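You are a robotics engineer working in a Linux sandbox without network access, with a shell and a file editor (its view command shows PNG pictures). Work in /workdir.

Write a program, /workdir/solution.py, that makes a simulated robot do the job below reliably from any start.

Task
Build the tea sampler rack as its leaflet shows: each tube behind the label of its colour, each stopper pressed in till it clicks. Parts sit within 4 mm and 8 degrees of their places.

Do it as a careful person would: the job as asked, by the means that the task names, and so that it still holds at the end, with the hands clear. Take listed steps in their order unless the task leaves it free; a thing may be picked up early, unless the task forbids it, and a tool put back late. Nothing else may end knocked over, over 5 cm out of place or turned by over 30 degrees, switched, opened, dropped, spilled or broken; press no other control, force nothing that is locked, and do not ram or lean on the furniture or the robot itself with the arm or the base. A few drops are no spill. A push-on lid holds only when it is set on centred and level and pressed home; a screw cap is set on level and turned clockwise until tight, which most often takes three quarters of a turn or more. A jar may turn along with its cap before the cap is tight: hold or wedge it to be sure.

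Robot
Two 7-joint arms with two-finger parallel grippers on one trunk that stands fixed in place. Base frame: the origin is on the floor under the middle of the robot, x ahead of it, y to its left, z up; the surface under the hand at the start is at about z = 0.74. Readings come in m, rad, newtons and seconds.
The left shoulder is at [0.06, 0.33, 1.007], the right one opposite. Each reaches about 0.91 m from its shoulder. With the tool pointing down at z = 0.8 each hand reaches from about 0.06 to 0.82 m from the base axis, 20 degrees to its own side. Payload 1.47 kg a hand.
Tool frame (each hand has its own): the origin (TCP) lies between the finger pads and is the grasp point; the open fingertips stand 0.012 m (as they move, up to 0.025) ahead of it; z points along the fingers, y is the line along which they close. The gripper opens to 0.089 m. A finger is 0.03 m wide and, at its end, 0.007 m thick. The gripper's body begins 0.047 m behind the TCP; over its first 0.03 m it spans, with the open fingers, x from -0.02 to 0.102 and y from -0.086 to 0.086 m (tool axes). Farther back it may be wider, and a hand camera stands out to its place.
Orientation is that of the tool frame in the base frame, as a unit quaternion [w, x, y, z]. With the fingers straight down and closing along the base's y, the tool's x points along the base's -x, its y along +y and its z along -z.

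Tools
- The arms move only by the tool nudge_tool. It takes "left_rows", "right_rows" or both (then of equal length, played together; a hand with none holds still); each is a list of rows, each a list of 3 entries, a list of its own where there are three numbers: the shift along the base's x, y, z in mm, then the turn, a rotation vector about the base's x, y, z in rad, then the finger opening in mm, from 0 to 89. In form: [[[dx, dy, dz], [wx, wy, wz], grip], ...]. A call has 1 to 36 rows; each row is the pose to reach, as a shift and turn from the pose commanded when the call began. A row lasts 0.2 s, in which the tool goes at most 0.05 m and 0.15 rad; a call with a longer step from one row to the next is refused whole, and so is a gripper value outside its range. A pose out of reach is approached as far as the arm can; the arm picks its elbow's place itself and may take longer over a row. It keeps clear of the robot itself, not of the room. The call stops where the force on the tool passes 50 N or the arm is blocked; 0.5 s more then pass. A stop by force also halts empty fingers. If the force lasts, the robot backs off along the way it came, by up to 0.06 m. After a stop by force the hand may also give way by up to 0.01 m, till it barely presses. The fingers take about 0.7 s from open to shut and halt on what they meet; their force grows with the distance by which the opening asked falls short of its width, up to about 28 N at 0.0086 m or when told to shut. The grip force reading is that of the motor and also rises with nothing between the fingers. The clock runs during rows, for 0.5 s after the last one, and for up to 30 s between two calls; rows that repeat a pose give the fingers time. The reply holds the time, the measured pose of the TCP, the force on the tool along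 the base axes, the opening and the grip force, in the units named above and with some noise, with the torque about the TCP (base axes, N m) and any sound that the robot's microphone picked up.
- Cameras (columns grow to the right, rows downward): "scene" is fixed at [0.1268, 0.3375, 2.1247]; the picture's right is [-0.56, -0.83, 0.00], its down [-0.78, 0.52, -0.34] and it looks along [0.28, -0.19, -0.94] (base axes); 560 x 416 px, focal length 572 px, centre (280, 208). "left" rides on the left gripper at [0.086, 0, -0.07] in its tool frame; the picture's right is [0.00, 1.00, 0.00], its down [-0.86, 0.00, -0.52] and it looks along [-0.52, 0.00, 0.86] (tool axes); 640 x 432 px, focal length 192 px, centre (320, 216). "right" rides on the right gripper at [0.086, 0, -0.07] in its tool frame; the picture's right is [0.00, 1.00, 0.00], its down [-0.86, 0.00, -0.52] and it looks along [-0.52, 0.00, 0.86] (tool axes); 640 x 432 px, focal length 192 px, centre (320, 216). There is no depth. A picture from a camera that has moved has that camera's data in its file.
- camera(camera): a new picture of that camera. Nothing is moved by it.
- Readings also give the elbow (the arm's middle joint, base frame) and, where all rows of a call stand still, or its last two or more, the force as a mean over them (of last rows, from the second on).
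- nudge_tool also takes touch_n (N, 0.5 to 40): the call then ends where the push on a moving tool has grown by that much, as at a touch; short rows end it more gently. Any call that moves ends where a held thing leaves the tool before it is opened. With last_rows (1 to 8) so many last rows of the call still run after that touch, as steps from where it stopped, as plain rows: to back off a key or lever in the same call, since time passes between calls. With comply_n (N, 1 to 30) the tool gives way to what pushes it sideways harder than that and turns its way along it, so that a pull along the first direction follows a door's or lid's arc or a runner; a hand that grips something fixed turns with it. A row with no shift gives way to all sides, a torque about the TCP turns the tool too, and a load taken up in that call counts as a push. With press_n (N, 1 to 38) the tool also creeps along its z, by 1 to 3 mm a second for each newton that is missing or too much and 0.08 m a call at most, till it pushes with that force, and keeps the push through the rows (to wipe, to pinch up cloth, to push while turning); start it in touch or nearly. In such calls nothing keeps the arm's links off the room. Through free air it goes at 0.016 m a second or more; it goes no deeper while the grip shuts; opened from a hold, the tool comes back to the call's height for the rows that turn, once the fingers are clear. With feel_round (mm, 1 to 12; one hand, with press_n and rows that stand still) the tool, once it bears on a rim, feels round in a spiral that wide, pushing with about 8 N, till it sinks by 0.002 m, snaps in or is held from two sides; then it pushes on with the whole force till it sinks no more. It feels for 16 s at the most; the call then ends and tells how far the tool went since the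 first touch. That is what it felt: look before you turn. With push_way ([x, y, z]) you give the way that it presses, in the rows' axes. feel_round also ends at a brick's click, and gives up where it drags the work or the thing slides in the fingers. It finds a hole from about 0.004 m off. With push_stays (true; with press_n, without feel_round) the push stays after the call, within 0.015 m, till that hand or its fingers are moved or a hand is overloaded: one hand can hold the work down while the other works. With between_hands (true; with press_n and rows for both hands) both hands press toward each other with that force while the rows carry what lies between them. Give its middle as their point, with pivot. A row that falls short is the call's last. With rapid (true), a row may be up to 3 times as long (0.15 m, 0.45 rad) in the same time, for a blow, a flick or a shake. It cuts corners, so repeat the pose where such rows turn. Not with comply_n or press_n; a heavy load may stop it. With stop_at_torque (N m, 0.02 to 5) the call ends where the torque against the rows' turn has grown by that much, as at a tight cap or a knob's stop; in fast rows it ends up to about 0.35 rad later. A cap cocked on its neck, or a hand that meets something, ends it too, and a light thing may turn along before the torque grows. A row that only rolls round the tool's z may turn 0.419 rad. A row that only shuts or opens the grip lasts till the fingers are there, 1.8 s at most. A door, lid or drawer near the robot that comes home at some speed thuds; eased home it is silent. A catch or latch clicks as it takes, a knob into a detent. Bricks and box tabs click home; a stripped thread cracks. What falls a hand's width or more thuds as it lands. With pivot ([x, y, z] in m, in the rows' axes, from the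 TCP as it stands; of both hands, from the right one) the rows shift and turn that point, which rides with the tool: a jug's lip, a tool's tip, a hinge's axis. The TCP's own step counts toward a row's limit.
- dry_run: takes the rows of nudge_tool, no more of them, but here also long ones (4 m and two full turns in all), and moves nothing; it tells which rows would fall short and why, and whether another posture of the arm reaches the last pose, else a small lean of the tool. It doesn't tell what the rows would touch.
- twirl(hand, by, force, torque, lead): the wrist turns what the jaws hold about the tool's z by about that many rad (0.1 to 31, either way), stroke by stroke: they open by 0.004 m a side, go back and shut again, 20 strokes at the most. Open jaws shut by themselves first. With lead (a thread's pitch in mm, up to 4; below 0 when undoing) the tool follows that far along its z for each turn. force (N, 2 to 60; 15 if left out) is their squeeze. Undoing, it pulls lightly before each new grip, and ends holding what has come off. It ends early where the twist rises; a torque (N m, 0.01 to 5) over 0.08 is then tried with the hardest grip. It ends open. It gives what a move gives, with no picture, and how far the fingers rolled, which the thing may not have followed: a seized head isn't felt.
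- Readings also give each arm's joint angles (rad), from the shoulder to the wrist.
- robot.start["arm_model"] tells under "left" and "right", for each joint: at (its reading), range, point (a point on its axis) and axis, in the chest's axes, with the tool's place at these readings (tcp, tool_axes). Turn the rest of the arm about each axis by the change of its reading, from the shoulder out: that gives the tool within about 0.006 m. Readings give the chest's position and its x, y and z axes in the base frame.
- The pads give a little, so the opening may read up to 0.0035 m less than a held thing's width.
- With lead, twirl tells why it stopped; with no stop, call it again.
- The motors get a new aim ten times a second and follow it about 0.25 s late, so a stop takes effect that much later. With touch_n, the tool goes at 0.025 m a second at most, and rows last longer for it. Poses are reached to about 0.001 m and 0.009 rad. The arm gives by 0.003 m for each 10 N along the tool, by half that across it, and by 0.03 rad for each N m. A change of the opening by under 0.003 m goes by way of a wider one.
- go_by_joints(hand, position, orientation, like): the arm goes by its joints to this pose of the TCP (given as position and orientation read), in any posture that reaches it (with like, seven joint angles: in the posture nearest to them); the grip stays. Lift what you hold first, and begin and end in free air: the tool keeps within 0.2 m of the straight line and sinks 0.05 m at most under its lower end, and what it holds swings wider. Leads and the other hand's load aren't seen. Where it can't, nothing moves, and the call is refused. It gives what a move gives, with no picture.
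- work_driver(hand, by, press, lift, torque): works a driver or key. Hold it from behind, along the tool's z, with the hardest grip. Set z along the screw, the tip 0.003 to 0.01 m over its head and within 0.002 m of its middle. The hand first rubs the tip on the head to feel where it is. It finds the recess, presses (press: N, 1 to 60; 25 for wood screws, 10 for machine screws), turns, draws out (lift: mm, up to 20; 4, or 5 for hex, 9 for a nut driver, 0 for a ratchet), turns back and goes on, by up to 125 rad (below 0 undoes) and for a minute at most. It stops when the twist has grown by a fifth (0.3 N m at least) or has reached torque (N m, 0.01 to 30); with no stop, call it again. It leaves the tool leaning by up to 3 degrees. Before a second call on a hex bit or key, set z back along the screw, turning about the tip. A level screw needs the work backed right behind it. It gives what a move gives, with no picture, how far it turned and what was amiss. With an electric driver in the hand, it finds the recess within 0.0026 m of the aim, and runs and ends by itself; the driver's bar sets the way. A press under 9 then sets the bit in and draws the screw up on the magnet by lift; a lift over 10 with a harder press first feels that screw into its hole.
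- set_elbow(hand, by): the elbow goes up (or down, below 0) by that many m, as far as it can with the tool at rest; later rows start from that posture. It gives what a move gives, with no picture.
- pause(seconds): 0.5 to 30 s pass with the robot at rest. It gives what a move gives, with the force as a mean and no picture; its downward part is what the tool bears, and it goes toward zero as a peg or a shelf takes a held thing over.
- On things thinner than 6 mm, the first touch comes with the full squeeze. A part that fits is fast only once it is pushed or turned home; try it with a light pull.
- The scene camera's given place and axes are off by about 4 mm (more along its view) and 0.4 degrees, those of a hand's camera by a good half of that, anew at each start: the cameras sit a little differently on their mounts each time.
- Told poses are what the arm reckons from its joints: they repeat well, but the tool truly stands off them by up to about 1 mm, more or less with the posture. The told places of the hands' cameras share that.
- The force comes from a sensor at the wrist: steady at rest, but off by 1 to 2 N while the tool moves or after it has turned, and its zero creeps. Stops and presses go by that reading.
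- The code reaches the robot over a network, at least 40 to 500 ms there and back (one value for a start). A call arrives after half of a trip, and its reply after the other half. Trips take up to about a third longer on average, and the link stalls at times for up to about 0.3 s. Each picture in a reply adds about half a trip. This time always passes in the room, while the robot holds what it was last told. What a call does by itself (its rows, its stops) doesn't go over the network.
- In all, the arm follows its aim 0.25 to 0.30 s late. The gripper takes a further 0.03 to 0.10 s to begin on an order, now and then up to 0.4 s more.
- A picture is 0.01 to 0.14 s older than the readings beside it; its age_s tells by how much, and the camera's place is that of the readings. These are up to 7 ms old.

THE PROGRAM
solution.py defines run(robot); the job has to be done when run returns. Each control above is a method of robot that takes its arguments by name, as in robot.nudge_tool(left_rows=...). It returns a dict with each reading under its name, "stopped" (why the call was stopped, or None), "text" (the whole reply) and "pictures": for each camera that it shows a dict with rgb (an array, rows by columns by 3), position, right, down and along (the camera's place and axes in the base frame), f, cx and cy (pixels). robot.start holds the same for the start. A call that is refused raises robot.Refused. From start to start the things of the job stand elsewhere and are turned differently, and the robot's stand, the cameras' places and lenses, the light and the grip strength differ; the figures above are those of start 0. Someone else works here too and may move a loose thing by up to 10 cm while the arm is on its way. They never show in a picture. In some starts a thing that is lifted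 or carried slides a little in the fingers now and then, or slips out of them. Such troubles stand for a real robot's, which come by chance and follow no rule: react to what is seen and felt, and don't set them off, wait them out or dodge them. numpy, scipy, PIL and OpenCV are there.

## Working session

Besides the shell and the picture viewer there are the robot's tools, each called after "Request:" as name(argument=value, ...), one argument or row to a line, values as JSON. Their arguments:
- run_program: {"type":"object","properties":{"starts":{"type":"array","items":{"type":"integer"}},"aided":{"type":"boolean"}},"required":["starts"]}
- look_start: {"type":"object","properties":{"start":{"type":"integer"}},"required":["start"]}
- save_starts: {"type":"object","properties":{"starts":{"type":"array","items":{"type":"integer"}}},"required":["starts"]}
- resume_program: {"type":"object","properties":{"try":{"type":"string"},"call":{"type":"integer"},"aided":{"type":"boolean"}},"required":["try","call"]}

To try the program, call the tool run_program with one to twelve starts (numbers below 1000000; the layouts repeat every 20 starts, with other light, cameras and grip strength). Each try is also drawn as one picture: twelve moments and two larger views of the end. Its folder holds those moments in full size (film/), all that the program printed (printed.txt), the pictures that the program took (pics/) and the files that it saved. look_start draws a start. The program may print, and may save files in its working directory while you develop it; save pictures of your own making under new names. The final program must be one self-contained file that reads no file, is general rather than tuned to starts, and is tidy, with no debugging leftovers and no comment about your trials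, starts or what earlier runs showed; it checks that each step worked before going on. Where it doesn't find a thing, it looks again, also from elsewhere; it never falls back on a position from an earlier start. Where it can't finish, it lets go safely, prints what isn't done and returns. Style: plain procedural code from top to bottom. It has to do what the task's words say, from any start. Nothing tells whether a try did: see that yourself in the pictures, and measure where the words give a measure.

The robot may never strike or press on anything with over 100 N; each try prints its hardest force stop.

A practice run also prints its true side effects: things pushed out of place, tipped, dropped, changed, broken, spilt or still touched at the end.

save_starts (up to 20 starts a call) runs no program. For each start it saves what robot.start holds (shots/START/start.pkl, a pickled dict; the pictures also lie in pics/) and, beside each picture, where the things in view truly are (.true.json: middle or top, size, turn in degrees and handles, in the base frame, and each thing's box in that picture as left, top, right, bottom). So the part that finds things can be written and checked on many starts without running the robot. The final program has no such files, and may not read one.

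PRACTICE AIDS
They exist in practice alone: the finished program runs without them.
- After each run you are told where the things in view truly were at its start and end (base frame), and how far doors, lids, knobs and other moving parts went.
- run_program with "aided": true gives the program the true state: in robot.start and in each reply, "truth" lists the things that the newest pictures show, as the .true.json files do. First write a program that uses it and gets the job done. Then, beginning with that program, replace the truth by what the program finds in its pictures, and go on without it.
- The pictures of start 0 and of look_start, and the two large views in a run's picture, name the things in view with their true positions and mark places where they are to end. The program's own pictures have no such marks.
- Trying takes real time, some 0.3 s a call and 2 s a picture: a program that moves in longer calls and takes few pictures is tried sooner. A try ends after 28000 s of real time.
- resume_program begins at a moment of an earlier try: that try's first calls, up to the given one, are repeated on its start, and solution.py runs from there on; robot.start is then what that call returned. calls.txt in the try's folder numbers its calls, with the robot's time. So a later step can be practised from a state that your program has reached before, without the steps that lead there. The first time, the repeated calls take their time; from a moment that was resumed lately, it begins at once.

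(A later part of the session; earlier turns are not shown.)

```bash
cd /workdir/dev; cat p2_vision.py
```

```text
# ---------------------------------------------------------------- pictures

def project(view, points):
    seen = (points - view["position"]) @ view["axes"]
    return view["centre"] + view["f"] * seen[..., :2] / np.maximum(seen[..., 2:], 1e-3)


def pixels_at(view, channel, spots):
    """A channel's values at these pixels; NaN outside the picture and where it is blanked out."""
    flat = np.nan_to_num(spots, nan=-9).astype(np.float32).reshape(-1, 2)
    rows = np.resize(np.vstack([flat, [[0, 0]]]).astype(np.float32), (len(flat) // 1024 + 1, 1024, 2))
    values, mask = (cv2.remap(view[name], rows, None, cv2.INTER_LINEAR, borderValue=np.nan) for name in (channel, "mask"))
    return (values * mask).ravel()[:len(flat)].reshape(spots.shape[:-1])


def sample(view, channel, points):
    return pixels_at(view, channel, project(view, points))


def place_camera(view, correction):
    position, axes = view["told"]
    view["position"] = position + axes @ correction[:3]
    view["axes"] = axes @ Rotation.from_rotvec(correction[3:]).as_matrix()


def blank_out(view, points):
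    if ((points - view["position"]) @ view["axes"][:, 2]).min() > 0.005:
        hull = cv2.convexHull(np.round(np.clip(project(view, points), -5000, 5000)).astype(np.int32))
        cv2.fillConvexPoly(view["mask"], hull, np.nan)


def hide_gripper(view, hand):
    point, axes = tool_pose(hand)
    half, tip = opening(hand) / 2, fingertip(opening(hand))
    pad = [(half - 0.001, tip + 0.002), (half + 0.010, tip + 0.002), (half - 0.001, tip - 0.048), (half + 0.016, tip - 0.04)]
    link = [(half, tip - 0.04), (half + 0.02, tip - 0.04), (half + 0.046, -0.047), (half + 0.046, -0.065), (0.0, -0.065)]
    for side in (1, -1):
        for shape in (pad, link):
            blank_out(view, point + np.array([(x, side * y, z) for y, z in shape for x in (-0.017, 0.017)]) @ axes.T)
    view["mask"][355:] = np.nan


def plane_grid(low, high, z, step):
    x, y = np.meshgrid(np.arange(low[0], high[0], step), np.arange(low[1], high[1], step))
    return np.stack([x, y, np.full_like(x, z)], -1)


def ramp(values, none, full):
    return np.clip((values - none) / (full - none), 0, 1)


def develop(picture, hand):
    """A view: the camera's place and the picture in colours that make the table plain white."""
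    axes = np.column_stack([picture["right"], picture["down"], picture["along"]])
    view = {"hand": hand, "told": (np.array(picture["position"]), axes), "f": picture["f"], "slabs": [],
            "centre": np.array([picture["cx"], picture["cy"]]) - 0.5}
    place_camera(view, state["correction"][hand])
    rgb = picture["rgb"].astype(np.float32) + 1
    view["mask"] = np.ones(rgb.shape[:2], np.float32)
    hide_gripper(view, hand)
    spots = plane_grid((0.25, -0.45), (0.6, 0.45), TABLE, 0.008).reshape(-1, 3)
    table = np.stack([sample({**view, "raw": channel}, "raw", spots) for channel in cv2.split(rgb)], -1)
    table = table[~np.isnan(table[:, 0])]
    if hand not in state["white"]:
        state["white"][hand] = np.median(table / table[:, 1:2], axis=0)
    table = table / state["white"][hand]
    plain = table[np.ptp(table, axis=1) < 0.08 * table[:, 1], 1]
    rgb /= state["white"][hand] * (np.percentile(plain, 60) if len(plain) > 50 else np.median(rgb))
    red, green, blue = cv2.split(rgb ** 2.2)  # blur shifts no edge in linear light
    view.update(rgb=rgb, light=green, pale=2 * red - blue, warm=rgb[..., 0] - rgb[..., 2])
    red, green, blue = cv2.split(cv2.GaussianBlur(rgb, (3, 3), 0.7))
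    hue, warmth = (green - blue) / np.maximum(red - blue, 0.01), (red - blue) / (red + blue + 0.1)
    view["wood"] = ramp(warmth, 0.06, 0.15)
    view["walnut"] = ramp(warmth - 0.06 * ramp(green, 0.75, 0.55), 0.025, 0.07) * ramp(hue, 0.08, 0.17) * ramp(hue, 0.44, 0.38)
    view["beech"] = view["wood"] * ramp(hue, 0.38, 0.44) * ramp(hue, 0.74, 0.68)
    view["tea"] = np.maximum(ramp((green - blue) / (green + blue + 0.1), 0.025, 0.06) * ramp(hue, 0.62, 0.75),
                             ramp(green, 0.7, 0.55) * ramp(warmth, 0.015, 0.045) * ramp(warmth, 0.21, 0.17))
    view["shade"] = -np.log(np.clip(green, 0.3, 1.3))
    view["vivid"] = np.minimum(2 * (abs(red - green) + abs(green - blue)) / (red + green + blue), 1)
    for name, (to_green, to_blue) in COLOURS.items():
        miss = (np.log(red / green) - to_green) ** 2 + (np.log(green / blue) - to_blue) ** 2
        view[name] = ramp(np.exp(-miss / (0.02 + 0.1 * (to_green ** 2 + to_blue ** 2))), 0.04, 0.35)
    view["cream"] = ramp(warmth, 0.025, 0.05) * ramp(warmth, 0.22, 0.16) * ramp(abs(hue - 0.5), 0.2, 0.12) * ramp(green, 0.4, 0.55)
    return view


def look(robot, hand):
    return develop(robot.camera(camera=hand)["pictures"][hand], hand)


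# ---------------------------------------------------------------- shapes of the parts

def unit(vectors):
    return vectors / (np.linalg.norm(vectors, axis=-1, keepdims=True) + 1e-12)


def dot(a, b):
    return np.sum(a * b, axis=-1, keepdims=True)


def make_part(kind, origin, yaw=0.0, tilt=0.0):
    return {"kind": kind, "origin": np.array(origin), "axes": Rotation.from_euler("ZY", [yaw, tilt]).as_matrix()}


def on_part(part, x, y, z=0.0):
    return part["origin"] + np.stack(np.broadcast_arrays(x, y, z), -1) @ part["axes"].T


def middle_of(part):
    return on_part(part, 0, 0, SIZE[part["kind"]][2] / 2)


def yaw_of(part):
    return np.arctan2(-part["axes"][0, 1], part["axes"][1, 1])


def distance_to(part, points):
    size = np.array(SIZE[part["kind"]])
    local = abs((points - middle_of(part)) @ part["axes"])
    if part["kind"] in ROUND:
        local, size = np.stack([np.hypot(local[..., 0], local[..., 1]), local[..., 2]], -1), size[1:]
    gaps = local - size / 2
    return np.linalg.norm(np.maximum(gaps, 0), axis=-1) + np.minimum(gaps.max(-1), 0)


def over_ground(points, parts):
    """How far these points are clear of the table and of those parts that are flat; below 0 inside them."""
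    gaps = points[..., 2] - TABLE
    for slab in [part for part in parts if part["kind"] in PITS]:
        local = (points - slab["origin"]) @ slab["axes"]
        in_pit = np.max([radius - np.hypot(local[..., 0] - x, local[..., 1] - y) for x, y, radius in PITS[slab["kind"]]], axis=0)
        gaps = np.minimum(gaps, np.maximum(distance_to(slab, points), in_pit))
    return gaps


def underside(kind, origins, axes):
    """Points along the lowest line of round parts at these poses."""
    down = unit(axes[..., 2:] * axes - UP)
    return np.stack([origins + height * axes + radius * down for low, high, radius, _ in ROUND[kind]
                     for height in np.linspace(low, high, 4)], -2)


def crosses(eye, points, origin, axis, cylinder):
    """Where along each line of sight (0 at the eye, 1 at its point) it enters the cylinder; inf if it misses."""
    low, high, radius, _ = cylinder
    start, sight = eye - origin, points - eye
    level, climb = dot(start, axis), dot(sight, axis) + 1e-12
    start, sight = start - level * axis, sight - climb * axis
    nearest = -dot(start, sight) / (dot(sight, sight) + 1e-12)
    miss = start + nearest * sight
    inside = radius ** 2 - dot(miss, miss)
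    half = np.sqrt(np.maximum(inside, 0) / (dot(sight, sight) + 1e-12))
    ends = (low - level) / climb, (high - level) / climb
    enter, leave = np.maximum(nearest - half, np.minimum(*ends)), np.minimum(nearest + half, np.maximum(*ends))
    return np.where((inside > 0) & (enter < leave), enter, np.inf)[..., 0]


def hides(slab, eye, points):
    """Whether a flat part lies between the eye and these points."""
    half = np.array(SIZE[slab["kind"]]) / 2
    start, sight = (eye - middle_of(slab)) @ slab["axes"], (points - eye) @ slab["axes"] + 1e-12
    ends = (half - start) / sight, (-half - start) / sight
    return np.minimum(*ends).max(-1) < np.minimum(np.maximum(*ends).min(-1), 1)


def round_outline(eye, kind, origin, axis, cylinder, spacing):
    """Points on the outline of one cylinder of round parts and their outward normals; NaN where another covers it."""
    low, high, radius, colour = cylinder
    origin, axis = origin[..., None, :], axis[..., None, :]
    level = dot(eye - origin, axis)
    toward = eye - origin - level * axis
    front = unit(toward)
    aside = np.cross(axis, front)
    graze = np.arccos(np.minimum(radius / np.sqrt(dot(toward, toward) + 1e-12), 1))
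    arc = np.linspace(-0.85, 0.85, int(2.7 * radius / spacing) + 2)[:, None]
    run = np.linspace(low + 0.002, high - 0.002, int((high - low) / spacing) + 1)[:, None]
    strokes = [(side * graze, run, 0) for side in (1, -1)]
    for height, end in ((low, -1), (high, 1)):
        shows_face = (end * (level - height) > 0) & (colour != "band")
        strokes.append((np.where(shows_face, np.pi + arc * (np.pi - graze), arc * graze), height, end))
    points, normals = [], []
    for angle, height, end in strokes:
        outward = np.cos(angle) * front + np.sin(angle) * aside
        points.append(origin + height * axis + radius * outward)
        normal = unit(np.cross(np.cross(axis, outward) if end else axis, points[-1] - eye))
        normals.append(normal * np.sign(dot(normal, end * axis if end else outward)))
    points, normals = np.concatenate(points, -2), np.concatenate(normals, -2)
    for other in ROUND[kind]:
        if other != cylinder and colour != "band":
            normals[np.isfinite(crosses(eye, points + 0.001 * normals, origin, axis, other))] = np.nan
    return points, normals


def slab_outline(eye, part):
    """Points on the rims of a flat part's upper face and their normals, which point off that face."""
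    length, width, height = SIZE[part["kind"]]
    spots, offs = [], []
    for x, y, radius in HOLES[part["kind"]]:
        for angle in np.linspace(0, 2 * np.pi, int(radius / 0.0006), endpoint=False):
            spots.append(np.array([x, y, height]) + radius * heading(angle))
            offs.append(-heading(angle))
    if part["kind"] != "foot":
        for side in (1, -1):
            for x in np.arange(0.005 - length / 2, length / 2 - 0.004, 0.005):
                spots.append((x, side * width / 2, height))
                offs.append((0, side, 0))
            if part["kind"] == "rail" and 0.01 < side * (eye - part["origin"]) @ part["axes"][:, 0] - length / 2:
                continue  # its end face would pass for the upper face
            for y in np.arange(0.004 - width / 2, width / 2 - 0.003, 0.003):
                spots.append((side * length / 2, y, height))
                offs.append((side, 0, 0))
    points, off = on_part(part, *np.transpose(spots)), np.array(offs) @ part["axes"].T
    normals = unit(np.cross(np.cross(part["axes"][:, 2], off), points - eye))
    return points, normals * np.sign(dot(normals, off))


def outline(view, part):
    if part["kind"] in HOLES:
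        return slab_outline(view["position"], part)
    strokes = [round_outline(view["position"], part["kind"], part["origin"], part["axes"][:, 2], cylinder, 0.002)
               for cylinder in ROUND[part["kind"]]]
    return tuple(np.concatenate(stroke) for stroke in zip(*strokes))


def corners(part, margin=0.0):
    """Points on the part's surface whose hull holds it."""
    length, width, height = SIZE[part["kind"]]
    if part["kind"] in HOLES:
        rim = [(a * (length / 2 + margin), b * (width / 2 + margin)) for a in np.linspace(-1, 1, 9) for b in (1, -1)]
    else:
        rim = [(width / 2 + margin) * heading(angle)[:2] for angle in np.arange(12) * np.pi / 6]
    levels = np.linspace(-margin, height + margin, int(height / 0.03) + 2)
    return on_part(part, *np.transpose([(x, y, z) for x, y in rim for z in levels]))


def without(view, parts, above=TABLE, margin=0.002):
    """The view with everything blanked out that these parts, from that height up, may hide."""
    view = {**view, "mask": view["mask"].copy()}
    for part in parts:
        points = corners(part, margin)
        if points[:, 2].max() > above + 0.003:
            points[:, 2] = np.maximum(points[:, 2], above)
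            blank_out(view, points)
    return view


# ---------------------------------------------------------------- fitting a part to the edges in pictures

EDGE_CHANNEL = {"foot": "light", "rail": "pale", "block": "pale", "post": "warm", "stopper": "warm"}


def find_edges(view, part, reach):
    """Outline points (in the part's frame), the edge pixels found for them, their normals, and how many were sought."""
    points, normals = outline(view, part)
    spots, across = project(view, points), unit(normals @ view["axes"][:, :2])
    pixels = max(reach * view["f"] / np.linalg.norm(points - view["position"], axis=1).mean(), 1.5)
    steps = np.arange(-np.ceil(pixels) - 2, np.ceil(pixels) + 2.1, 0.5)
    profile = pixels_at(view, EDGE_CHANNEL[part["kind"]], spots[:, None] + steps[:, None] * across[:, None])
    usable = ~np.isnan(profile).any(axis=1)
    if usable.sum() < 8:
        return np.zeros((0, 3)), np.zeros((0, 2)), np.zeros((0, 2)), 0
    profile, points, spots, across = profile[usable], points[usable], spots[usable], across[usable]
    fall = profile[:, :-3] + profile[:, 1:-2] - profile[:, 2:-1] - profile[:, 3:]
    middles = steps[:-3] + 0.75
    best = np.argmax((fall * np.exp(-0.3 * (middles / pixels) ** 2))[:, 1:-1], axis=1) + 1
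    before, peak, after = (fall[np.arange(len(fall)), best + k] for k in (-1, 0, 1))
    offset = middles[best] + 0.25 * np.clip((after - before) / (2 * peak - before - after + 1e-9), -1, 1)
    clear = peak > max(0.02, 0.15 * np.median(peak))
    local = (points - part["origin"]) @ part["axes"]
    return local[clear], (spots + offset[:, None] * across)[clear], across[clear], usable.sum()


def shifted(part, change):
    """The part moved by change[:3] and turned about its origin by change[3:]."""
    return {**part, "origin": part["origin"] + change[:3], "axes": Rotation.from_rotvec(change[3:]).as_matrix() @ part["axes"]}


def edge_misfit(view, part, edges):
    local, spots, across, _ = edges
    return dot(project(view, on_part(part, *local.T)) - spots, across)[:, 0]


def fit(views, part, freedoms=None, reaches=(0.005, 0.003, 0.0015)):
    """Moves the part onto its edges; tells how many of them were in sight and what share of those agree."""
    if freedoms is None:
        freedoms = np.eye(6)[[0, 1, 5] if part["kind"] in HOLES else [0, 1]]
    for reach in reaches:
        found = [find_edges(view, part, reach) for view in views]
        sought = sum(edges[3] for edges in found)
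        if sought < 12:
            return {**part, "sought": sought, "agree": 0.0}

        def misfit(amounts):
            moved = shifted(part, amounts @ freedoms)
            return np.concatenate([edge_misfit(view, moved, edges) for view, edges in zip(views, found)])

        result = least_squares(lambda amounts: np.append(misfit(amounts), 30 * amounts), np.zeros(len(freedoms)),
                               loss="cauchy", f_scale=max(0.5, 300 * reach), x_scale=0.001, max_nfev=12)
        slack = 0.5 + 0.0006 * views[0]["f"] / np.linalg.norm(part["origin"] - views[0]["position"])
        agree = np.sum(np.abs(misfit(result.x)) < slack) / sought
        part = shifted(part, result.x @ freedoms)
    return {**part, "sought": sought, "agree": agree}


def calibrate(hand, views, foot):
    """Finds how the camera sits on its mount from views of the foot out of different directions."""
    spread = np.array([0.002] * 3 + [0.004] * 3)
    freedoms = np.eye(6)[[0, 1, 5]]
    for reach in (0.004, 0.002):
        found = [find_edges(view, fit([view], foot), reach) for view in views]

        def misfit(amounts):
            for view in views:
                place_camera(view, amounts[:6])
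            moved = shifted(foot, amounts[6:] @ freedoms)
            errors = [edge_misfit(view, moved, edges) for view, edges in zip(views, found)]
            return np.concatenate(errors + [np.tile(0.3 * amounts[:6] / spread, 20)])

        start = np.append(state["correction"][hand], np.zeros(3))
        amounts = least_squares(misfit, start, loss="soft_l1", f_scale=0.5, x_scale=0.001).x
        misfit(amounts)
        state["correction"][hand] = amounts[:6]
        foot = shifted(foot, amounts[6:] @ freedoms)
    return foot


# ---------------------------------------------------------------- finding parts anywhere on the table

def mean_seen(values, axis=0):
    seen = ~np.isnan(values)
    return np.where(seen, values, 0).sum(axis) / np.maximum(seen.sum(axis), 1)


def peaks(scores, places, apart, least, most):
    """Indices of the best scores whose places lie apart."""
    chosen = []
    for index in np.argsort(-scores):
        if scores[index] < least or len(chosen) == most:
            break
        if all(np.linalg.norm(places[index] - places[other]) > apart for other in chosen):
            chosen.append(index)
    return chosen


def slab_pattern(kind, x, y):
    """Regions of a flat part's upper face, each with the channel that shows it and a weight."""
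    length, width, _ = SIZE[kind]
    outside = np.maximum(abs(x) - length / 2, abs(y) - width / 2)
    from_hole = np.min([np.hypot(x - a, y - b) - r for a, b, r in HOLES[kind]] + [np.ones_like(x)], axis=0)
    if kind == "foot":
        labels = np.any([(abs(x - a) < 0.015) & (abs(y - LABEL_OFFSET) < 0.007) for a, _ in SOCKETS], axis=0)
        plain = (outside < -0.002) & (from_hole > 0.002) & (y > -0.018)
        return [("shade", from_hole < -0.002, 1), ("shade", plain, -1), ("wood", plain, -1), ("vivid", labels, 1), ("vivid", plain, -1)]
    regions = [("wood", (outside < -0.002) & (from_hole > 0.002), 1), ("wood", (outside > 0.008) & (outside < 0.025), -1.5)]
    if kind == "rail":
        regions += [("shade", (outside < -0.002) & (from_hole > 0.002), -0.6), ("shade", from_hole < -0.003, 0.6)]
    return regions


def scan_for_slab(views, kind, z=TABLE):
    """Likely poses of a flat part, the best first."""
    step = 0.003
    grid = plane_grid(*WORK_AREA, z + SIZE[kind][2], step)
    y, x = step * np.mgrid[-52:53, -52:53]
    channels = {name for name, _, _ in slab_pattern(kind, x, y)}
    maps = {name: mean_seen(np.array([sample(view, name, grid) for view in views])).astype(np.float32) for name in channels}
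    best, best_yaw = np.full(grid.shape[:2], -np.inf), np.zeros(grid.shape[:2])
    for yaw in np.arange(0, 2 * np.pi if kind == "foot" else np.pi, 0.05):
        regions = slab_pattern(kind, x * np.cos(yaw) + y * np.sin(yaw), y * np.cos(yaw) - x * np.sin(yaw))
        score = sum(cv2.filter2D(maps[name], -1, sum(w * mask / mask.sum() for n, mask, w in regions if n == name).astype(np.float32))
                    for name in channels)
        best_yaw[score > best] = yaw
        best = np.maximum(best, score)
    places = grid.reshape(-1, 3)
    return [{**make_part(kind, at_height(places[i], z), best_yaw.flat[i]), "score": best.flat[i]}
            for i in peaks(best.ravel(), places, 0.015, 0.2, 8)]


def channel_of(part, cylinder):
    return part["colour"] if cylinder is BAND else cylinder[3]


def round_score(views, part, origins, axes, spacing=0.008):
    """How well a round part at these poses fills its outline with its colours, and nothing beyond."""
    scores, weights = [], []
    for view in views:
        contrast = []
        for cylinder in ROUND[part["kind"]]:
            channel = channel_of(part, cylinder)
            points, normals = round_outline(view["position"], part["kind"], origins, axes, cylinder, spacing)
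            margin = 0.001 + np.linalg.norm(points - view["position"], axis=-1, keepdims=True) * 1.2 / view["f"]
            inside, outside = points - np.minimum(margin, 0.003) * normals, points + 1.3 * margin * normals
            entries = [crosses(view["position"], inside, origins[..., None, :], axes[..., None, :], each) for each in ROUND[part["kind"]]]
            in_front = np.argmin(entries, 0) == ROUND[part["kind"]].index(cylinder)
            for slab in view["slabs"]:
                in_front &= ~hides(slab, view["position"], inside)
            contrast.append(np.where(in_front, sample(view, channel, inside) - sample(view, channel, outside), np.nan))
        contrast = np.concatenate(contrast, -1)
        scores.append(np.maximum(mean_seen(contrast, -1), 0) ** 2)
        weights.append(np.mean(~np.isnan(contrast), -1))
    return np.sum(np.multiply(scores, weights), 0) / np.maximum(np.sum(weights, 0), 0.4 * np.sqrt(len(views)))


def score_of(views, part):
    return round_score(views, part, part["origin"], part["axes"][:, 2], 0.003)


def refine(views, part, reach):
    """Shifts a round part by up to this reach along x, y and z to where it scores best."""
    shifts = np.stack(np.meshgrid(*[np.arange(-r, r + 1e-6, 0.001) for r in reach]), -1).reshape(-1, 3)
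    scores = round_score(views, part, part["origin"] + shifts, part["axes"][:, 2], 0.003)
    weights = np.exp(20 * (scores / (scores.max() + 1e-6) - 1))
    return {**part, "origin": part["origin"] + weights @ shifts / weights.sum(), "score": scores.max()}


def scan_for_upright(views, kind, area=WORK_AREA):
    """Likely places of posts or stoppers that stand on the table, the best first."""
    low, high, _, colour = ROUND[kind][0]
    origins = plane_grid(*area, TABLE, 0.0025).reshape(-1, 3)
    origins = origins[mean_seen(np.array([sample(view, colour, origins + (low + high) / 2 * UP) for view in views])) > 0.6]
    scores = round_score(views, {"kind": kind}, origins, UP)
    return [{**make_part(kind, origins[i]), "score": scores[i]} for i in peaks(scores, origins, 0.02, 0.2, 12)]


def there_before(channel, points):
    """How much of this colour the first views showed at these points, leaving out the parts that are built in."""
    values = np.array([sample(view, channel, points) for view in state["first views"]])
    return np.nansum(values, 0) / np.maximum(np.sum(~np.isnan(values), 0), 2)


def blobs(views, channel, radius, area, others):
    """Places on or over the table, outside the other parts, that have newly got this colour and are about this size."""
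    spots = np.concatenate([plane_grid(*area, z, 0.005).reshape(-1, 3) for z in np.arange(TABLE + 0.008, TABLE + 0.14, 0.005)])
    fill = np.array([sample(view, channel, spots) for view in views])
    spots = spots[(mean_seen(fill) > 0.6) & (np.nansum(fill, 0) > 1.3)]
    spots = spots[np.all([distance_to(other, spots) > 0.002 for other in others], axis=0)]
    ring = np.array([heading(angle)[:2] for angle in np.arange(8) * np.pi / 4])
    contrast, sights = 0, 1
    for view in views:
        size = radius * view["f"] / np.linalg.norm(spots - view["position"], axis=1)[:, None, None]
        inner, outer = (pixels_at(view, channel, project(view, spots)[:, None] + scale * size * ring) for scale in (0.5, 1.8))
        contrast, sights = contrast + np.maximum(mean_seen(inner - outer, 1), 0), sights + np.mean(~np.isnan(inner), 1)
    contrast = contrast / sights * (1 - there_before(channel, spots))
    lying = spots[:, 2] < TABLE + radius + 0.003
    return spots[peaks(contrast * lying, spots, 0.02, 0.15, 5) + peaks(contrast * ~lying, spots, 0.02, 0.15, 6)]


def best_pose_near(views, part, spot, cylinder):
    """Breeds guesses at the pose of a round part that has this cylinder at about this spot."""
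    chance = np.random.default_rng(0)
    kind = part["kind"]
    length, (low, high, _, colour) = SIZE[kind][2], ROUND[kind][0]
    axes = unit(chance.normal(size=(1500, 3)))
    middles = spot + 0.003 * chance.normal(size=axes.shape) + (length / 2 - chance.uniform(*cylinder[:2], (len(axes), 1))) * axes
    for spread in 0.82 ** np.arange(12):
        origins = middles - length / 2 * axes
        sunk = -over_ground(underside(kind, origins, axes), views[0]["slabs"]).min(-1)
        scores = round_score(views, part, origins, axes) - 40 * np.maximum(sunk - 0.001, 0)
        parents = np.repeat(np.argsort(-scores)[:15], 20)
        noise = spread * chance.normal(size=(3, len(parents), 3))
        noise[:, ::20] = 0
        middles = middles[parents] + 0.003 * noise[0] + 0.1 * length * noise[1, :, :1] * axes[parents]
        axes = unit(axes[parents] + 0.008 / length * noise[2])
        turned = np.arange(len(axes)) % 5 == 1
        middles[turned] += (low + high - length) * axes[turned]
        axes[turned] *= -1
    pose = make_part(kind, middles[0] - length / 2 * axes[0], np.arctan2(axes[0, 1], axes[0, 0]), np.arccos(axes[0, 2]))
    old = there_before(colour, on_part(pose, 0, 0, np.linspace(low, high, 9))).mean()
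    return {**pose, "colour": part.get("colour"), "score": scores.max() - old}


def scan_for_strays(views, part, area, others):
    """Likely poses, in any attitude, of a part like this one."""
    if part["kind"] == "rail":
        guesses = [guess for rise in (0.0, 0.02, 0.045, 0.07) for guess in scan_for_slab(views, "rail", TABLE + rise)[:2]]
        found = [fit(views, make_part("rail", guess["origin"], yaw_of(guess), tilt), np.eye(6), (0.01, 0.005, 0.003, 0.0015))
                 for guess in guesses for tilt in (0.0, 0.2, -0.2)]
        return [{**pose, "score": pose["agree"]} for pose in found]
    return [best_pose_near(views, part, spot, cylinder) for cylinder in ROUND[part["kind"]] if cylinder[2] > 0.005
            for spot in blobs(views, channel_of(part, cylinder), cylinder[2], area, others)]


def band_votes(views, tube, others, colours):
    """How much the tube's band looks like each of these colours."""
    totals, weight = np.zeros(len(colours)), 0.1
    for view in views:
        middle = on_part(tube, 0, 0, np.mean(BAND[:2]))
        toward = (view["position"] - middle) @ tube["axes"]
        nearer = [other for other in others if np.linalg.norm(other["origin"] - view["position"]) < np.linalg.norm(tube["origin"] - view["position"])]
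        angle, height = np.meshgrid(np.arctan2(toward[1], toward[0]) + np.linspace(-1, 1, 7), np.linspace(BAND[0] + 0.004, BAND[1] - 0.004, 5))
        points = on_part(tube, 0.0125 * np.cos(angle), 0.0125 * np.sin(angle), height)
        open_view = without(view, nearer, middle[2] - 0.015)
        votes = np.array([sample(open_view, name, points).ravel() for name in colours])
        share = np.mean(~np.isnan(votes)) * min(3 * np.hypot(*unit(toward)[:2]), 1) ** 2
        totals, weight = totals + share * mean_seen(votes, 1), weight + share
    return totals / weight


def tube_in(block, hole):
    return {**make_part("tube", on_part(block, *hole, IN_BLOCK), yaw_of(block)), "hole": hole}


def find_block(views):
    """The block and the tubes that have not been taken from it, each with its colour."""
    holes = [hole for hole in BLOCK_HOLES if hole not in state["taken"].values()]
    colours = [colour for colour in COLOURS if colour not in state["taken"]]
    best = (0.0, [])
    for guess in scan_for_slab(views, "block"):
        for turn in (0, np.pi):
            block = make_part("block", guess["origin"], yaw_of(guess) + turn)
            tubes = [tube_in(block, hole) for hole in holes]
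            block = fit([without(view, tubes, TABLE + SIZE["block"][2]) for view in views], block, reaches=(0.01, 0.005, 0.002))
            tubes = [tube_in(block, hole) for hole in holes]
            votes = np.reshape([band_votes(views, tube, tubes, colours) for tube in tubes], (len(holes), len(colours)))
            pairs = list(zip(*linear_sum_assignment(-votes)))
            score = block["agree"] + guess["score"] + 0.4 * sum(votes[pair] for pair in pairs)
            if score > best[0] and block["agree"] > 0.3:
                best = (score, [block] + [{**tubes[i], "colour": colours[k], "score": votes[i, k]} for i, k in pairs])
    return best[1]


def read_labels(views, foot):
    """The colour of the label in front of each socket."""
    x, y = np.meshgrid(np.linspace(-0.015, 0.015, 11), LABEL_OFFSET + np.linspace(-0.006, 0.006, 5))
    votes = [[mean_seen(np.ravel([sample(view, name, on_part(foot, at + x, y, SIZE["foot"][2])) for view in views]))
              for name in COLOURS] for at, _ in SOCKETS]
    return [list(COLOURS)[k] for k in linear_sum_assignment(-np.array(votes))[1]]
```

```bash
cd /workdir/dev; cat p3_plan.py
```

```text
# ---------------------------------------------------------------- what stands where

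def seat_of(kind, slot):
    seat = make_part(kind, on_part(state["foot"], *slot, SEAT[kind]), yaw_of(state["foot"]))
    return {**seat, "colour": state["labels"][SOCKETS.index(slot)] if kind == "tube" else None}


def rack_parts():
    return [state["foot"]] + [seat_of(*step) for step in state["built"]] if state["foot"] else []


def all_but(part):
    return rack_parts() + [other for other in state["loose"] if other is not part]


def steps_left():
    return [step for step in STEPS if step not in state["built"]]


def alike(part, other):
    return part["kind"] == other["kind"] and part.get("colour") == other.get("colour")


def held_parts(hand):
    """What this hand holds, in the base frame: a list of one part or none."""
    if state["held"] is None or state["held"]["hand"] != hand:
        return []
    point, axes = tool_pose(hand)
    return [{**state["held"], "origin": point + axes @ state["held"]["origin"], "axes": axes @ state["held"]["axes"]}]


# ---------------------------------------------------------------- keeping clear of things

def hand_points(width, lean=0.0):
    """Points on the hand's hull, in the tool frame; where it leans far, the wrist's motors count too."""
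    half, tip = width / 2, fingertip(width)
    finger = [(half, tip), (half + 0.007, tip), (half + 0.008, tip - 0.01), (half + 0.009, tip - 0.02),
              (half + 0.014, tip - 0.04), (half + 0.028, -0.035), (half + 0.042, -0.05)]
    points = [(x, side * y, z) for y, z in finger for x in (-0.015, 0.0, 0.015) for side in (1, -1)]
    points += [(x, y, -0.047) for x in np.linspace(-0.036, 0.036, 5) for y in np.linspace(-0.045, 0.045, 6)]
    points += [(x, y, z) for x in (0.055, 0.08, 0.105) for y in (-0.015, 0.015) for z in (-0.06, -0.095)]
    points += [0.056 * heading(angle) + z * UP for angle in np.arange(12) * np.pi / 6 for z in np.linspace(-0.09, -0.3, 7)]
    if abs(lean) > 0.5:
        points += [radius * heading(angle) - 0.247 * UP for angle in np.arange(24) * np.pi / 12 for radius in (0.1, 0.14)]
    return np.array(points)


def distance_to_leaflet(points):
    """The leaflet stands somewhere behind the parts and leans back."""
    face = state["back"] + 0.25 * (points[..., 2] - TABLE)
    return np.maximum(face - points[..., 0], points[..., 2] - TABLE - 0.27)


def placed(points, pose):
    """Points given in the tool frame, with the tool at a pose of (point, yaw, lean)."""
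    return pose[0] + points @ tool_axes(*pose[1:]).T


def hull_of(hand, lean):
    """Points on the hand and on what it holds, in the tool frame."""
    if held_parts(hand):
        return np.vstack([hand_points(SIZE[state["held"]["kind"]][1], lean), corners(state["held"])])
    return hand_points(state["aim"][hand]["grip"], lean)


def crowding(points, parts):
    """A cost for how near these points come to the leaflet, the shoulders and the parts; above 10 where they hit a part."""
    to_parts = min([distance_to(part, points).min() for part in parts], default=1.0)
    to_rest = min([distance_to_leaflet(points).min()] + [np.hypot(*(points - at).T[:2]).min() - 0.1 for at in SHOULDER.values()])
    return 100 * np.clip(0.015 - min(to_parts, to_rest), 0, 0.04) + 10 * (to_parts < 0.001)


def strain(hand, pose):
    """How awkward this pose is for the arm; above 10 where it is out of reach."""
    point, yaw, lean = pose
    upright = point - 0.247 * (tool_axes(yaw, lean)[:, 2] + UP)
    spare, turn = spare_reach(hand, upright), wrist_turn(hand, upright, yaw)
    stretch = np.hypot(*(upright - SHOULDER[hand])[:2])
    cost = 0.04 * (turn - 1.5) ** 2 + max(0, 0.9 - turn) + 4 * max(0, 0.1 - spare) + 2 * abs(stretch - 0.35)
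    cost += max(0, lean - 0.4) * (abs(turn - np.pi) + 40 * max(0, 0.25 - stretch))
    cost += 2 * sum(np.linalg.norm(point - p) < 0.12 and abs(yaw - y) < 0.5 for h, p, y in state["awkward"] if h == hand)
    return cost + (0 if spare > 0.004 and 0.25 < turn < 5.9 else 10 + abs(spare))


def best_pose(hand, choices, width, parts, rise):
    """Of these pairs of pose and cost, the pose that is best to reach from above and leaves room; and its whole cost."""
    costs = [cost + max(strain(hand, pose), strain(hand, (pose[0] + rise * UP, *pose[1:]))) for pose, cost in choices]
    best = (aimed_pose(hand), np.inf)
    for index in np.argsort(costs):
        if costs[index] < best[1]:
            pose = choices[index][0]
            points = placed(hand_points(width, pose[2]), pose)
            cost = costs[index] + crowding(np.vstack([points + share * rise * UP for share in (0, 0.3, 0.6, 1)]), parts)
            best = min(best, (pose, cost), key=lambda choice: choice[1])
    return best


def yaws_along(yaw, step):
    return yaw + step * np.arange(-round(2.6 * np.pi / step), round(2.6 * np.pi / step))


def lift_elbow(robot, hand):
    if abs(state["reply"][hand + "_joint angles"][2]) > 0.6:
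        state["reply"] = robot.set_elbow(hand=hand, by=0.15)


def unbend_wrist(robot, hand):
    """Leaning may have bent the wrist backward, which rows do not undo: goes upright by the joints, high over the table."""
    if state["reply"][hand + "_joint angles"][5] < 0.2:
        point, yaw, lean = aimed_pose(hand)
        travel(robot, hand, [(at_height(point, max(point[2], 0.96)), yaw, lean)], 0.02)
        point = within_reach(hand, at_height(point, 1.02), 0.05)
        turn = np.clip(wrist_turn(hand, point, yaw), 0.5, 5.5)
        x, y, z, w = Rotation.from_matrix(tool_axes(bearing(hand, point) + SIDE[hand] * turn)).as_quat()
        like = [-SIDE[hand] * bearing(hand, point), 0.1, 0.0, 1.9, 0.0, 1.3, turn - np.pi]
        state["reply"] = robot.go_by_joints(hand=hand, position=point.tolist(), orientation=[w, x, y, z], like=like)
        note("unbent", hand, point.round(3), state["reply"][hand + "_position"], state["reply"][hand + "_joint angles"], state["reply"]["text"][:150])  #D
        aim_at_reading(hand)


def check_move(hand, reply):
    """Raises Trouble unless the hand is where it was sent, with its load."""
    aim = state["aim"][hand]
    if held_parts(hand) and opening(hand) < SIZE[state["held"]["kind"]][1] - (0.012 if state["held"]["kind"] == "stopper" else 0.005):
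        kind, state["held"] = state["held"]["kind"], None
        raise Trouble(f"the {kind} slipped out of the fingers")
    point, axes = tool_pose(hand)
    if reply["stopped"] or np.linalg.norm(point - aim["point"]) > 0.006 or np.linalg.norm(axes - aim["axes"]) > 0.06:
        state["awkward"].append((hand, aim["point"], aim["yaw"]))
        aim_at_reading(hand)
        raise Trouble(f"the {hand} hand fell short of its goal ({reply['stopped'] or 'out of reach'})")


def clear_heights(hand, poses):
    """The least heights of the hand at which it and its load pass well over everything near these poses."""
    hull = hull_of(hand, max(abs(pose[2]) for pose in poses))
    points = np.array([placed(hull, pose) for pose in poses])
    floor = np.full(points.shape[:2], CARRY if held_parts(hand) else CRUISE)
    for parts, berth in ((rack_parts(), 0.03), (state["loose"], 0.06)):
        for part in parts:
            near = distance_to(part, points * [1, 1, 0] + middle_of(part)[2] * UP) < berth
            floor[near] = np.maximum(floor[near], corners(part)[:, 2].max() + 0.015)
    return np.array([pose[0][2] for pose in poses]) + np.max(floor - points[..., 2], axis=1)


def route(hand, start, goal, pull):
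    """Poses from over the start to over the goal, drawn back in between by this much; a load is lifted no higher than it must."""
    farthest = max(start[0][0], goal[0][0]) - pull
    stations = [start] + [(np.minimum(point, [farthest, np.inf, np.inf]), yaw, lean) for point, yaw, lean in (start, goal)] + [goal]
    stations = [start] + [b for a, b in zip(stations, stations[1:]) if np.linalg.norm(a[0] - b[0]) + abs(a[1] - b[1]) + abs(a[2] - b[2]) > 0]
    step = 0.015 if held_parts(hand) else 0.035
    poses = [start] + poses_through(stations, step)
    heights = clear_heights(hand, poses)
    kept = [0, -1] if held_parts(hand) else slice(None)
    heights[kept] = np.maximum(heights, [pose[0][2] for pose in poses])[kept]
    rows = np.arange(len(poses))
    heights = np.max(heights - 0.65 * step * abs(rows - rows[:, None]), axis=1)
    return [(within_reach(hand, at_height(point, z), 0.008), yaw, lean) for (point, yaw, lean), z in zip(poses, heights)]


def go_over(robot, hand, point, yaw, lean=0.0):
    """Goes to a pose from above, over every part on the way and swinging round away from the leaflet."""
    if lean < 0.3 and aimed_pose(hand)[2] > lean + 0.1:
        unbend_wrist(robot, hand)
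    start, goal = aimed_pose(hand), (point, yaw, lean)
    if np.hypot(*(point - start[0])[:2]) > 0.015 or abs(yaw - start[1]) + abs(lean - start[2]) > 0.15:
        hull = hull_of(hand, max(abs(lean), abs(start[2])))
        for pull in np.arange(0, 0.2, 0.02):
            poses = route(hand, start, goal, pull)
            gaps = [distance_to_leaflet(placed(hull, pose)).min() for pose in poses]
            if min(gaps) > min(0.01, gaps[0] - 0.002, gaps[-1] - 0.002):
                break
        check_move(hand, follow(robot, hand, poses_through([start, poses[0]], 0.025) + poses[1:]))
    aim = state["aim"][hand]
    if np.linalg.norm(aim["point"] - point) + abs(aim["yaw"] - yaw) + abs(aim["lean"] - lean) > 0.0005:
        check_move(hand, travel(robot, hand, [goal], 0.005, touch_n=6))


def park(robot, hand):
    point = np.array([0.36, SIDE[hand] * 0.42, 1.06])
    if np.linalg.norm(state["aim"][hand]["point"] - point) > 0.01:
        go_over(robot, hand, point, bearing(hand, point) + SIDE[hand] * 0.9)
        lift_elbow(robot, hand)


def set_grip(robot, hand, width):
    state["aim"][hand]["grip"] = width
    send(robot, hand, [aimed_pose(hand)])
```

```bash
cd /workdir/dev; sed -n 1,330p p4_task.py
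```

```text
# ---------------------------------------------------------------- looking the table over

def overview(robot):
    """Views of the whole table from both hands; each time from other places."""
    places = OVERVIEWS[state["overviews"] % len(OVERVIEWS)]
    state["overviews"] += 1
    views = []
    for hand in sorted(SIDE, key=lambda h: SIDE[h] * state["aim"][h]["point"][1]):
        park(robot, OTHER[hand])
        for x, y, yaw in places:
            go_over(robot, hand, np.array([x, SIDE[hand] * y, 1.06]), SIDE[hand] * yaw)
            views.append(look(robot, hand))
    return views


def look_from(robot, hand, point, turn):
    """A view from this point, or from as near to it as the hand gets, with the wrist turned by this much."""
    point = within_reach(hand, point, 0.04)
    yaw = bearing(hand, point) + SIDE[hand] * turn
    while crowding(placed(hand_points(0.089), (point, yaw, 0.0)), all_but(None)) > 0.5 and point[2] < 1.05:
        point = within_reach(hand, point + 0.02 * UP, 0.04)
    go_over(robot, hand, point, yaw)
    return look(robot, hand)


def look_at_rack(robot, hand):
    park(robot, OTHER[hand])
    return [look_from(robot, hand, at_height(on_part(state["foot"], along, 0), z), turn)
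            for turn, z, along in ((0.7, 0.92, 0.04), (1.6, 1.0, 0.0), (2.7, 0.92, -0.04))]


def nearer_hand(point):
    return max(SIDE, key=lambda hand: min(spare_reach(hand, point), 0.35))


def best_fit(views, guesses):
    fits = [fit(views, guess) for guess in guesses]
    fits = [part for part in fits if part["agree"] > 0.4]
    return max(fits, key=lambda part: part["agree"] + 2 * part["score"], default=None)


def fit_rack(views, foot):
    """Takes the rack's place from its uppermost flat part; False if that is not about where this foot would have it."""
    before, state["foot"] = state["foot"], foot
    guide = [part for part in rack_parts() if part["kind"] in HOLES][-1]
    top = guide["origin"][2] + SIZE[guide["kind"]][2]
    found = fit([without(view, rack_parts(), top) for view in views], guide)
    note("rack", guide["kind"], np.round(1000 * (found["origin"] - guide["origin"])[:2], 1), "%.2f deg" % np.degrees(wrap(yaw_of(found) - yaw_of(guide))), "agree %.2f of %d" % (found["agree"], found["sought"]))  #D
    state["foot"] = make_part("foot", at_height(found["origin"], TABLE), yaw_of(found)) if found["agree"] > 0.55 else before
    return found["agree"] > 0.55


def find_rack(views):
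    if RAIL_STEP not in state["built"]:
        found = best_fit(views, scan_for_slab(views, "foot"))
        if found is None and state["foot"] is None:
            raise Trouble("the rack's foot is not to be seen")
        if state["foot"] is None or (found and found["agree"] > 0.55):
            state["foot"] = found
    elif not fit_rack(views, state["foot"]):
        yaw = yaw_of(state["foot"])
        for guess in scan_for_slab(views, "rail", TABLE + SEAT["rail"]):
            if fit_rack(views, make_part("foot", at_height(guess["origin"], TABLE), yaw + wrap(yaw_of(guess) - yaw, np.pi))):
                break


def among_slabs(views):
    return [{**view, "slabs": [part for part in all_but(None) if part["kind"] in HOLES]} for view in views]


def sits_in_place(views, kind, slot):
    seat = seat_of(kind, slot)
    if kind == "rail":
        found = fit(views, seat, np.eye(6))
        note("seated rail", np.round(1000 * (corners(found) - corners(seat))[[0, -1]], 1).tolist(), "agree %.2f" % found["agree"])  #D
        return found["agree"] > 0.5 and abs(corners(found) - corners(seat))[:, 2].max() < 0.006
    if kind == "tube":
        vote = band_votes(views, seat, [part for part in rack_parts() if part["kind"] == kind], [seat["colour"]])[0]
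        note("seated tube", seat["colour"], "vote %.2f" % vote)  #D
        return vote > 0.2
    found = refine(among_slabs(views), seat, (0.003, 0.003, 0.009))
    note("seated", kind, np.round(1000 * (found["origin"] - seat["origin"]), 1), "score %.2f" % found["score"])  #D
    return found["score"] > 0.2 and abs(found["origin"][2] - seat["origin"][2]) < 0.006


def check_rack(robot):
    """Strikes off what close views do not show in its place, and returns them; what carries a later part is sound if that is."""
    views = look_at_rack(robot, nearer_hand(state["foot"]["origin"]))
    fit_rack(views, state["foot"])
    for kind, slot in state["built"][::-1]:
        covers = {"post": [RAIL_STEP], "rail": [("tube", at) for at in SOCKETS], "tube": [("stopper", slot)], "stopper": []}[kind]
        if not set(covers) & set(state["built"]) and not sits_in_place(views, kind, slot):
            print(f"A {kind} is not seen in its place.")
            state["built"].remove((kind, slot))
            state["surveyed"] = False
    return views


def missing_parts():
    missing = [seat_of(*step) for step in steps_left()]
    for part in state["loose"]:
        match = next((other for other in missing if alike(part, other)), None)
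        missing = [other for other in missing if other is not match]
    return missing


def find_stray(views, like, area, least):
    """The likeliest pose in which a part like this one rests on the table or on other parts, or None."""
    others = all_but(like)
    confusing = {"post": ("post", "rail", "block"), "rail": ("tube", "block")}.get(like["kind"], (like["kind"],))
    views = among_slabs([without(view, [part for part in others if part["kind"] in confusing], margin=0.005) for view in views])
    best = None
    for found in scan_for_strays(views, like, area, others):
        points, middle = corners(found), middle_of(found)
        resting = -0.012 < min([points[:, 2].min() - TABLE] + [abs(distance_to(other, points)).min() for other in others]) < 0.008
        apart = over_ground(middle, others) > 0 and all(distance_to(other, middle) > -0.003 for other in others if other["kind"] in ROUND)
        score = found["score"] - 0.25 * sum(np.linalg.norm(middle - spot) < 0.02 for spot in state["bare spots"])
        if score > 0.3: note("stray?", like["kind"], like.get("colour"), np.round(middle, 3), "tilt %.0f" % np.degrees(np.arccos(found["axes"][2, 2])), "score %.2f" % score, resting, apart)  #D
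        if score > least and resting and apart and distance_to_leaflet(middle) > -0.07:
            best, least = {**found, "colour": like.get("colour"), "stray": True}, score
    return best


def survey(robot):
    """Finds the rack and all loose parts; those that do not stand as they stood count as strays."""
    views = overview(robot)
    find_rack(views)
    state["labels"] = state["labels"] or read_labels(views, state["foot"])
    close_views = check_rack(robot) if state["built"] else []
    known = [part for part in state["loose"] if "stray" not in part]
    first_time = not state["table spots"]
    open_views = [without(view, rack_parts()) for view in views]
    state["loose"] = find_block(open_views)
    for kind in ("rail", "stopper", "post"):
        wanted = sum(step[0] == kind for step in steps_left())
        if wanted:
            open_views = [without(view, all_but(None)) for view in views]
            if kind == "rail":
                found = list(filter(None, [best_fit(open_views, scan_for_slab(open_views, kind))]))
            else:
                found = [fit(open_views, part) for part in scan_for_upright(open_views, kind) if part["score"] > 0.4]
            state["loose"] += [part for part in found if first_time or any(
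                alike(part, other) and np.linalg.norm(part["origin"] - other["origin"]) < 0.008 for other in known)][:wanted]
    if first_time:
        state["back"] = max(corners(part)[:, 0].max() for part in all_but(None)) + 0.01
        state["table spots"] = [at_height(part["origin"], TABLE) for part in all_but(None)]
        state["first views"] = [without(view, [part for part in state["loose"] if part["kind"] != "block"]) for view in views]
    for like in missing_parts():
        state["loose"] += filter(None, [find_stray(views + close_views, like, WORK_AREA, 0.2)])
    note("survey", state["labels"], [(p["kind"][:4], p.get("colour", ""), np.round(p["origin"][:2], 3).tolist(), round(float(p.get("score", 0)), 2), "S" * ("stray" in p)) for p in state["loose"]])  #D


def calibrate_on_foot(robot, hand):
    views = look_at_rack(robot, hand)
    foot = fit(views, state["foot"])
    if foot["agree"] < 0.15:
        raise Trouble("the rack's foot is not where it was")
    state["foot"] = calibrate(hand, views, foot)
    state["calibrated"].add(hand)
    for view in state["first views"]:
        place_camera(view, state["correction"][view["hand"]])
    note("calibrated", hand, np.round(1000 * state["correction"][hand], 1), "agree %.2f" % fit(views, state["foot"])["agree"])  #D


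# ---------------------------------------------------------------- picking up

def jaw_gap(kind):
    return SIZE[kind][1] + 0.02


def hover_height(kind):
    """How far the hand rises from a grasp till its fingertips are well over the part."""
    return SIZE[kind][2] - GRASP[kind] + (0.085 if kind == "rail" else 0.05)


def resting_lean(kind, up):
    """The lean at which to let go of a part whose axis lies so in the tool frame, and a cost for how well it then stands.

    A part that cannot be turned upright in one go is laid on its side."""
    standing = np.arctan2(up[0], -up[2])
    lean = np.clip(standing, LEAST_LEAN, MOST_LEAN[kind])
    if abs(lean - standing) <= RIGHTS_ITSELF[kind]:
        return lean, 0.5 * abs(lean - standing) / RIGHTS_ITSELF[kind]
    lying = standing - np.sign(standing) * np.pi / 2
    lean = np.clip(lying, LEAST_LEAN, MOST_LEAN[kind])
    return lean, 3 + 4 * abs(lean - lying)


def grasp_poses(part):
    """Pairs of pose and cost: from straight above, or for a stray at any lean and as deep as the ground lets the fingers go."""
    kind, axis = part["kind"], part["axes"][:, 2]
    if "stray" not in part:
        yaws = yaws_along(yaw_of(part), np.pi if kind == "rail" or "hole" in part else np.pi / 12)
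        return [((on_part(part, 0, 0, GRASP[kind]), yaw, 0.0), 0.0) for yaw in yaws]
    slabs = [other for other in all_but(part) if other["kind"] in HOLES]
    overlaps = np.arange(0.011, 0.0035, -0.0007)
    choices = []
    for yaw, lean in product(yaws_along(yaw_of(part), np.pi / 6 if kind != "rail" and abs(axis[2]) > 0.98 else np.pi),
                             np.arange(LEAST_LEAN, 1.0, 0.075)):
        axes = tool_axes(yaw, lean)
        hull = hand_points(SIZE[kind][1], lean) @ axes.T
        resting, cost = resting_lean(kind, axis @ axes)
        for along, aside in product((0, -1, 1), repeat=2):
            offset = [along * (0.04 if kind == "rail" else 0.009), aside * 0.006, -fingertip(SIZE[kind][1])]
            points = on_part(part, 0, 0, GRASP[kind] - 0.014) + axes @ offset + overlaps[:, None] * axes[:, 2]
            body = points[:, None] + hull
            room = np.min([body[..., 2] - TABLE] + [distance_to(slab, body) for slab in slabs], axis=(0, 2))
            for index in np.flatnonzero(room > 0.0012)[:1]:
                extra = abs(lean) + 0.5 * abs(resting) + 0.07 * index + 0.5 * abs(along) + 0.6 * abs(aside)
                choices.append(((points[index], yaw, lean), cost + extra))
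    return choices


def plan_grasp(hand, part):
    return best_pose(hand, grasp_poses(part), jaw_gap(part["kind"]), all_but(part), hover_height(part["kind"]))


def refit_tube(view, tube):
    """Places the tubes by the block that they stand in, and makes sure of this one's colour."""
    block = next(part for part in state["loose"] if part["kind"] == "block")
    tubes = [part for part in state["loose"] if "hole" in part]
    found = fit([without(view, tubes, TABLE + SIZE["block"][2])], block)
    note("block", np.round(1000 * (found["origin"] - block["origin"])[:2], 1), "agree %.2f of %d" % (found["agree"], found["sought"]))  #D
    if found["agree"] < 0.7:
        found = next(iter(find_block([without(view, rack_parts())])), found)
        if found["agree"] < 0.7:
            return False
    block.update(found)
    for other in tubes:
        other.update(tube_in(block, other["hole"]))
    votes = band_votes([view], tube, tubes, COLOURS)
    note("votes", tube["colour"], np.round(votes, 2))  #D
    return votes[list(COLOURS).index(tube["colour"])] > max(0.1, 0.7 * votes.max())


def refit(view, part):
    """Corrects a loose part's place from a close view, searching round about if it was moved; False if it is not seen."""
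    kind = part["kind"]
    if "hole" in part:
        return refit_tube(view, part)
    if "stray" in part:
        score = fit([view], part)["agree"] if kind == "rail" else score_of(among_slabs([view]), part)
        note("stray score %.2f" % score)  #D
        return score > 0.12
    view = without(view, [other for other in all_but(part) if other["kind"] in (kind, "foot", "block", "tube")])
    if kind == "tube":
        found = refine([view], part, (0.007, 0.007, 0))
        note("free tube", np.round(1000 * (found["origin"] - part["origin"])[:2], 1), "score %.2f" % found["score"])  #D
        part.update(found)
        return part["score"] > 0.15
    for search in (False, True):
        if not search:
            guesses = [part]
        elif kind == "rail":
            guesses = scan_for_slab([view], kind)
        else:
            guesses = scan_for_upright([view], kind, (part["origin"] - 0.13, part["origin"] + 0.13))
        for guess in guesses:
            found = fit([view], guess)
            note(kind, "search" if search else "", np.round(1000 * (found["origin"] - part["origin"])[:2], 1), "agree %.2f of %d" % (found["agree"], found["sought"]), "" if kind == "rail" else "score %.2f" % score_of([view], found))  #D
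            if found["agree"] > 0.6 if kind == "rail" else score_of([view], found) > (0.75 if search else 0.45):
                part.update(found)
                return True
    return False


def take_hold(robot, hand, part):
    """Shuts the fingers on a loose part after a look from above and another from between them."""
    kind = part["kind"]
    rise = hover_height(kind) * UP
    park(robot, OTHER[hand])
    state["aim"][hand]["grip"] = jaw_gap(kind)
    for _ in range(4):
        (point, yaw, lean), cost = plan_grasp(hand, part)
        if cost > 10:
            raise Trouble(f"the {hand} hand cannot get at the {kind}")
        go_over(robot, hand, point + rise, yaw, lean)
        if not refit(look(robot, hand), part):
            raise Trouble(f"the {kind} is not where it was")
        pose = min((pose for pose, _ in grasp_poses(part)),
                   key=lambda pose: np.linalg.norm(pose[0] - point) + abs(pose[1] - yaw) + abs(pose[2] - lean))
        if np.linalg.norm(pose[0] - point) < 0.008 and abs(pose[1] - yaw) < 0.1:
            break
    else:
        raise Trouble(f"the {kind} is seen in a new place each time")
    note("pick", kind, hand, "turn %.2f lean %.2f cost %.2f" % (wrist_turn(hand, point, yaw), lean, cost), state["reply"][hand + "_joint angles"])  #D
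    lift_elbow(robot, hand)
    aimed_at = part["origin"]
    check_move(hand, travel(robot, hand, [(pose[0] + 0.7 * rise, *pose[1:]), pose], 0.005, touch_n=5))
    if not refit(look(robot, hand), part) or np.linalg.norm(part["origin"] - aimed_at) > 0.006:
        raise Trouble(f"the {kind} is not between the fingers")
    set_grip(robot, hand, 0.0)
    note("opening", opening(hand))  #D
    state["loose"] = [other for other in state["loose"] if other is not part]
    if "hole" in part:
        state["taken"][part["colour"]] = part["hole"]
    if abs(opening(hand) - SIZE[kind][1]) > 0.004:
        raise Trouble(f"the fingers did not close on the {kind}")
    point, axes = tool_pose(hand)
    up = part["axes"][:, 2] @ axes
    state["held"] = {**make_part(kind, (part["origin"] - point) @ axes * [1, 0, 1], 0.0, np.arctan2(up[0], up[2])),
                     "hand": hand, "colour": part.get("colour")}


def pick_up(robot, hand, part):
    take_hold(robot, hand, part)
    check_move(hand, travel(robot, hand, [aimed_pose(hand, 0.04)], 0.015))


# ---------------------------------------------------------------- setting down and fitting in

def holding_pose(origin, yaw):
    """The hand's pose that has the held part ready to be let go, with its origin here."""
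    lean, _ = resting_lean(state["held"]["kind"], state["held"]["axes"][:, 2])
    return origin - tool_axes(yaw, lean) @ state["held"]["origin"], yaw, lean


def place_yaws(seat):
    """Along the rack; for a post any that keeps the camera on the side where it sees the foot."""
    if seat["kind"] != "post":
        return yaws_along(yaw_of(seat), np.pi)
    outward = unit(seat["origin"] - state["foot"]["origin"])
    return [yaw for yaw in yaws_along(yaw_of(seat), np.pi / 12) if heading(yaw) @ outward > 0.1]


def plan_place(hand, seat):
    kind = seat["kind"]
    choices = [((on_part(seat, 0, 0, GRASP[kind]), yaw, 0.0), 0.0) for yaw in place_yaws(seat)]
```

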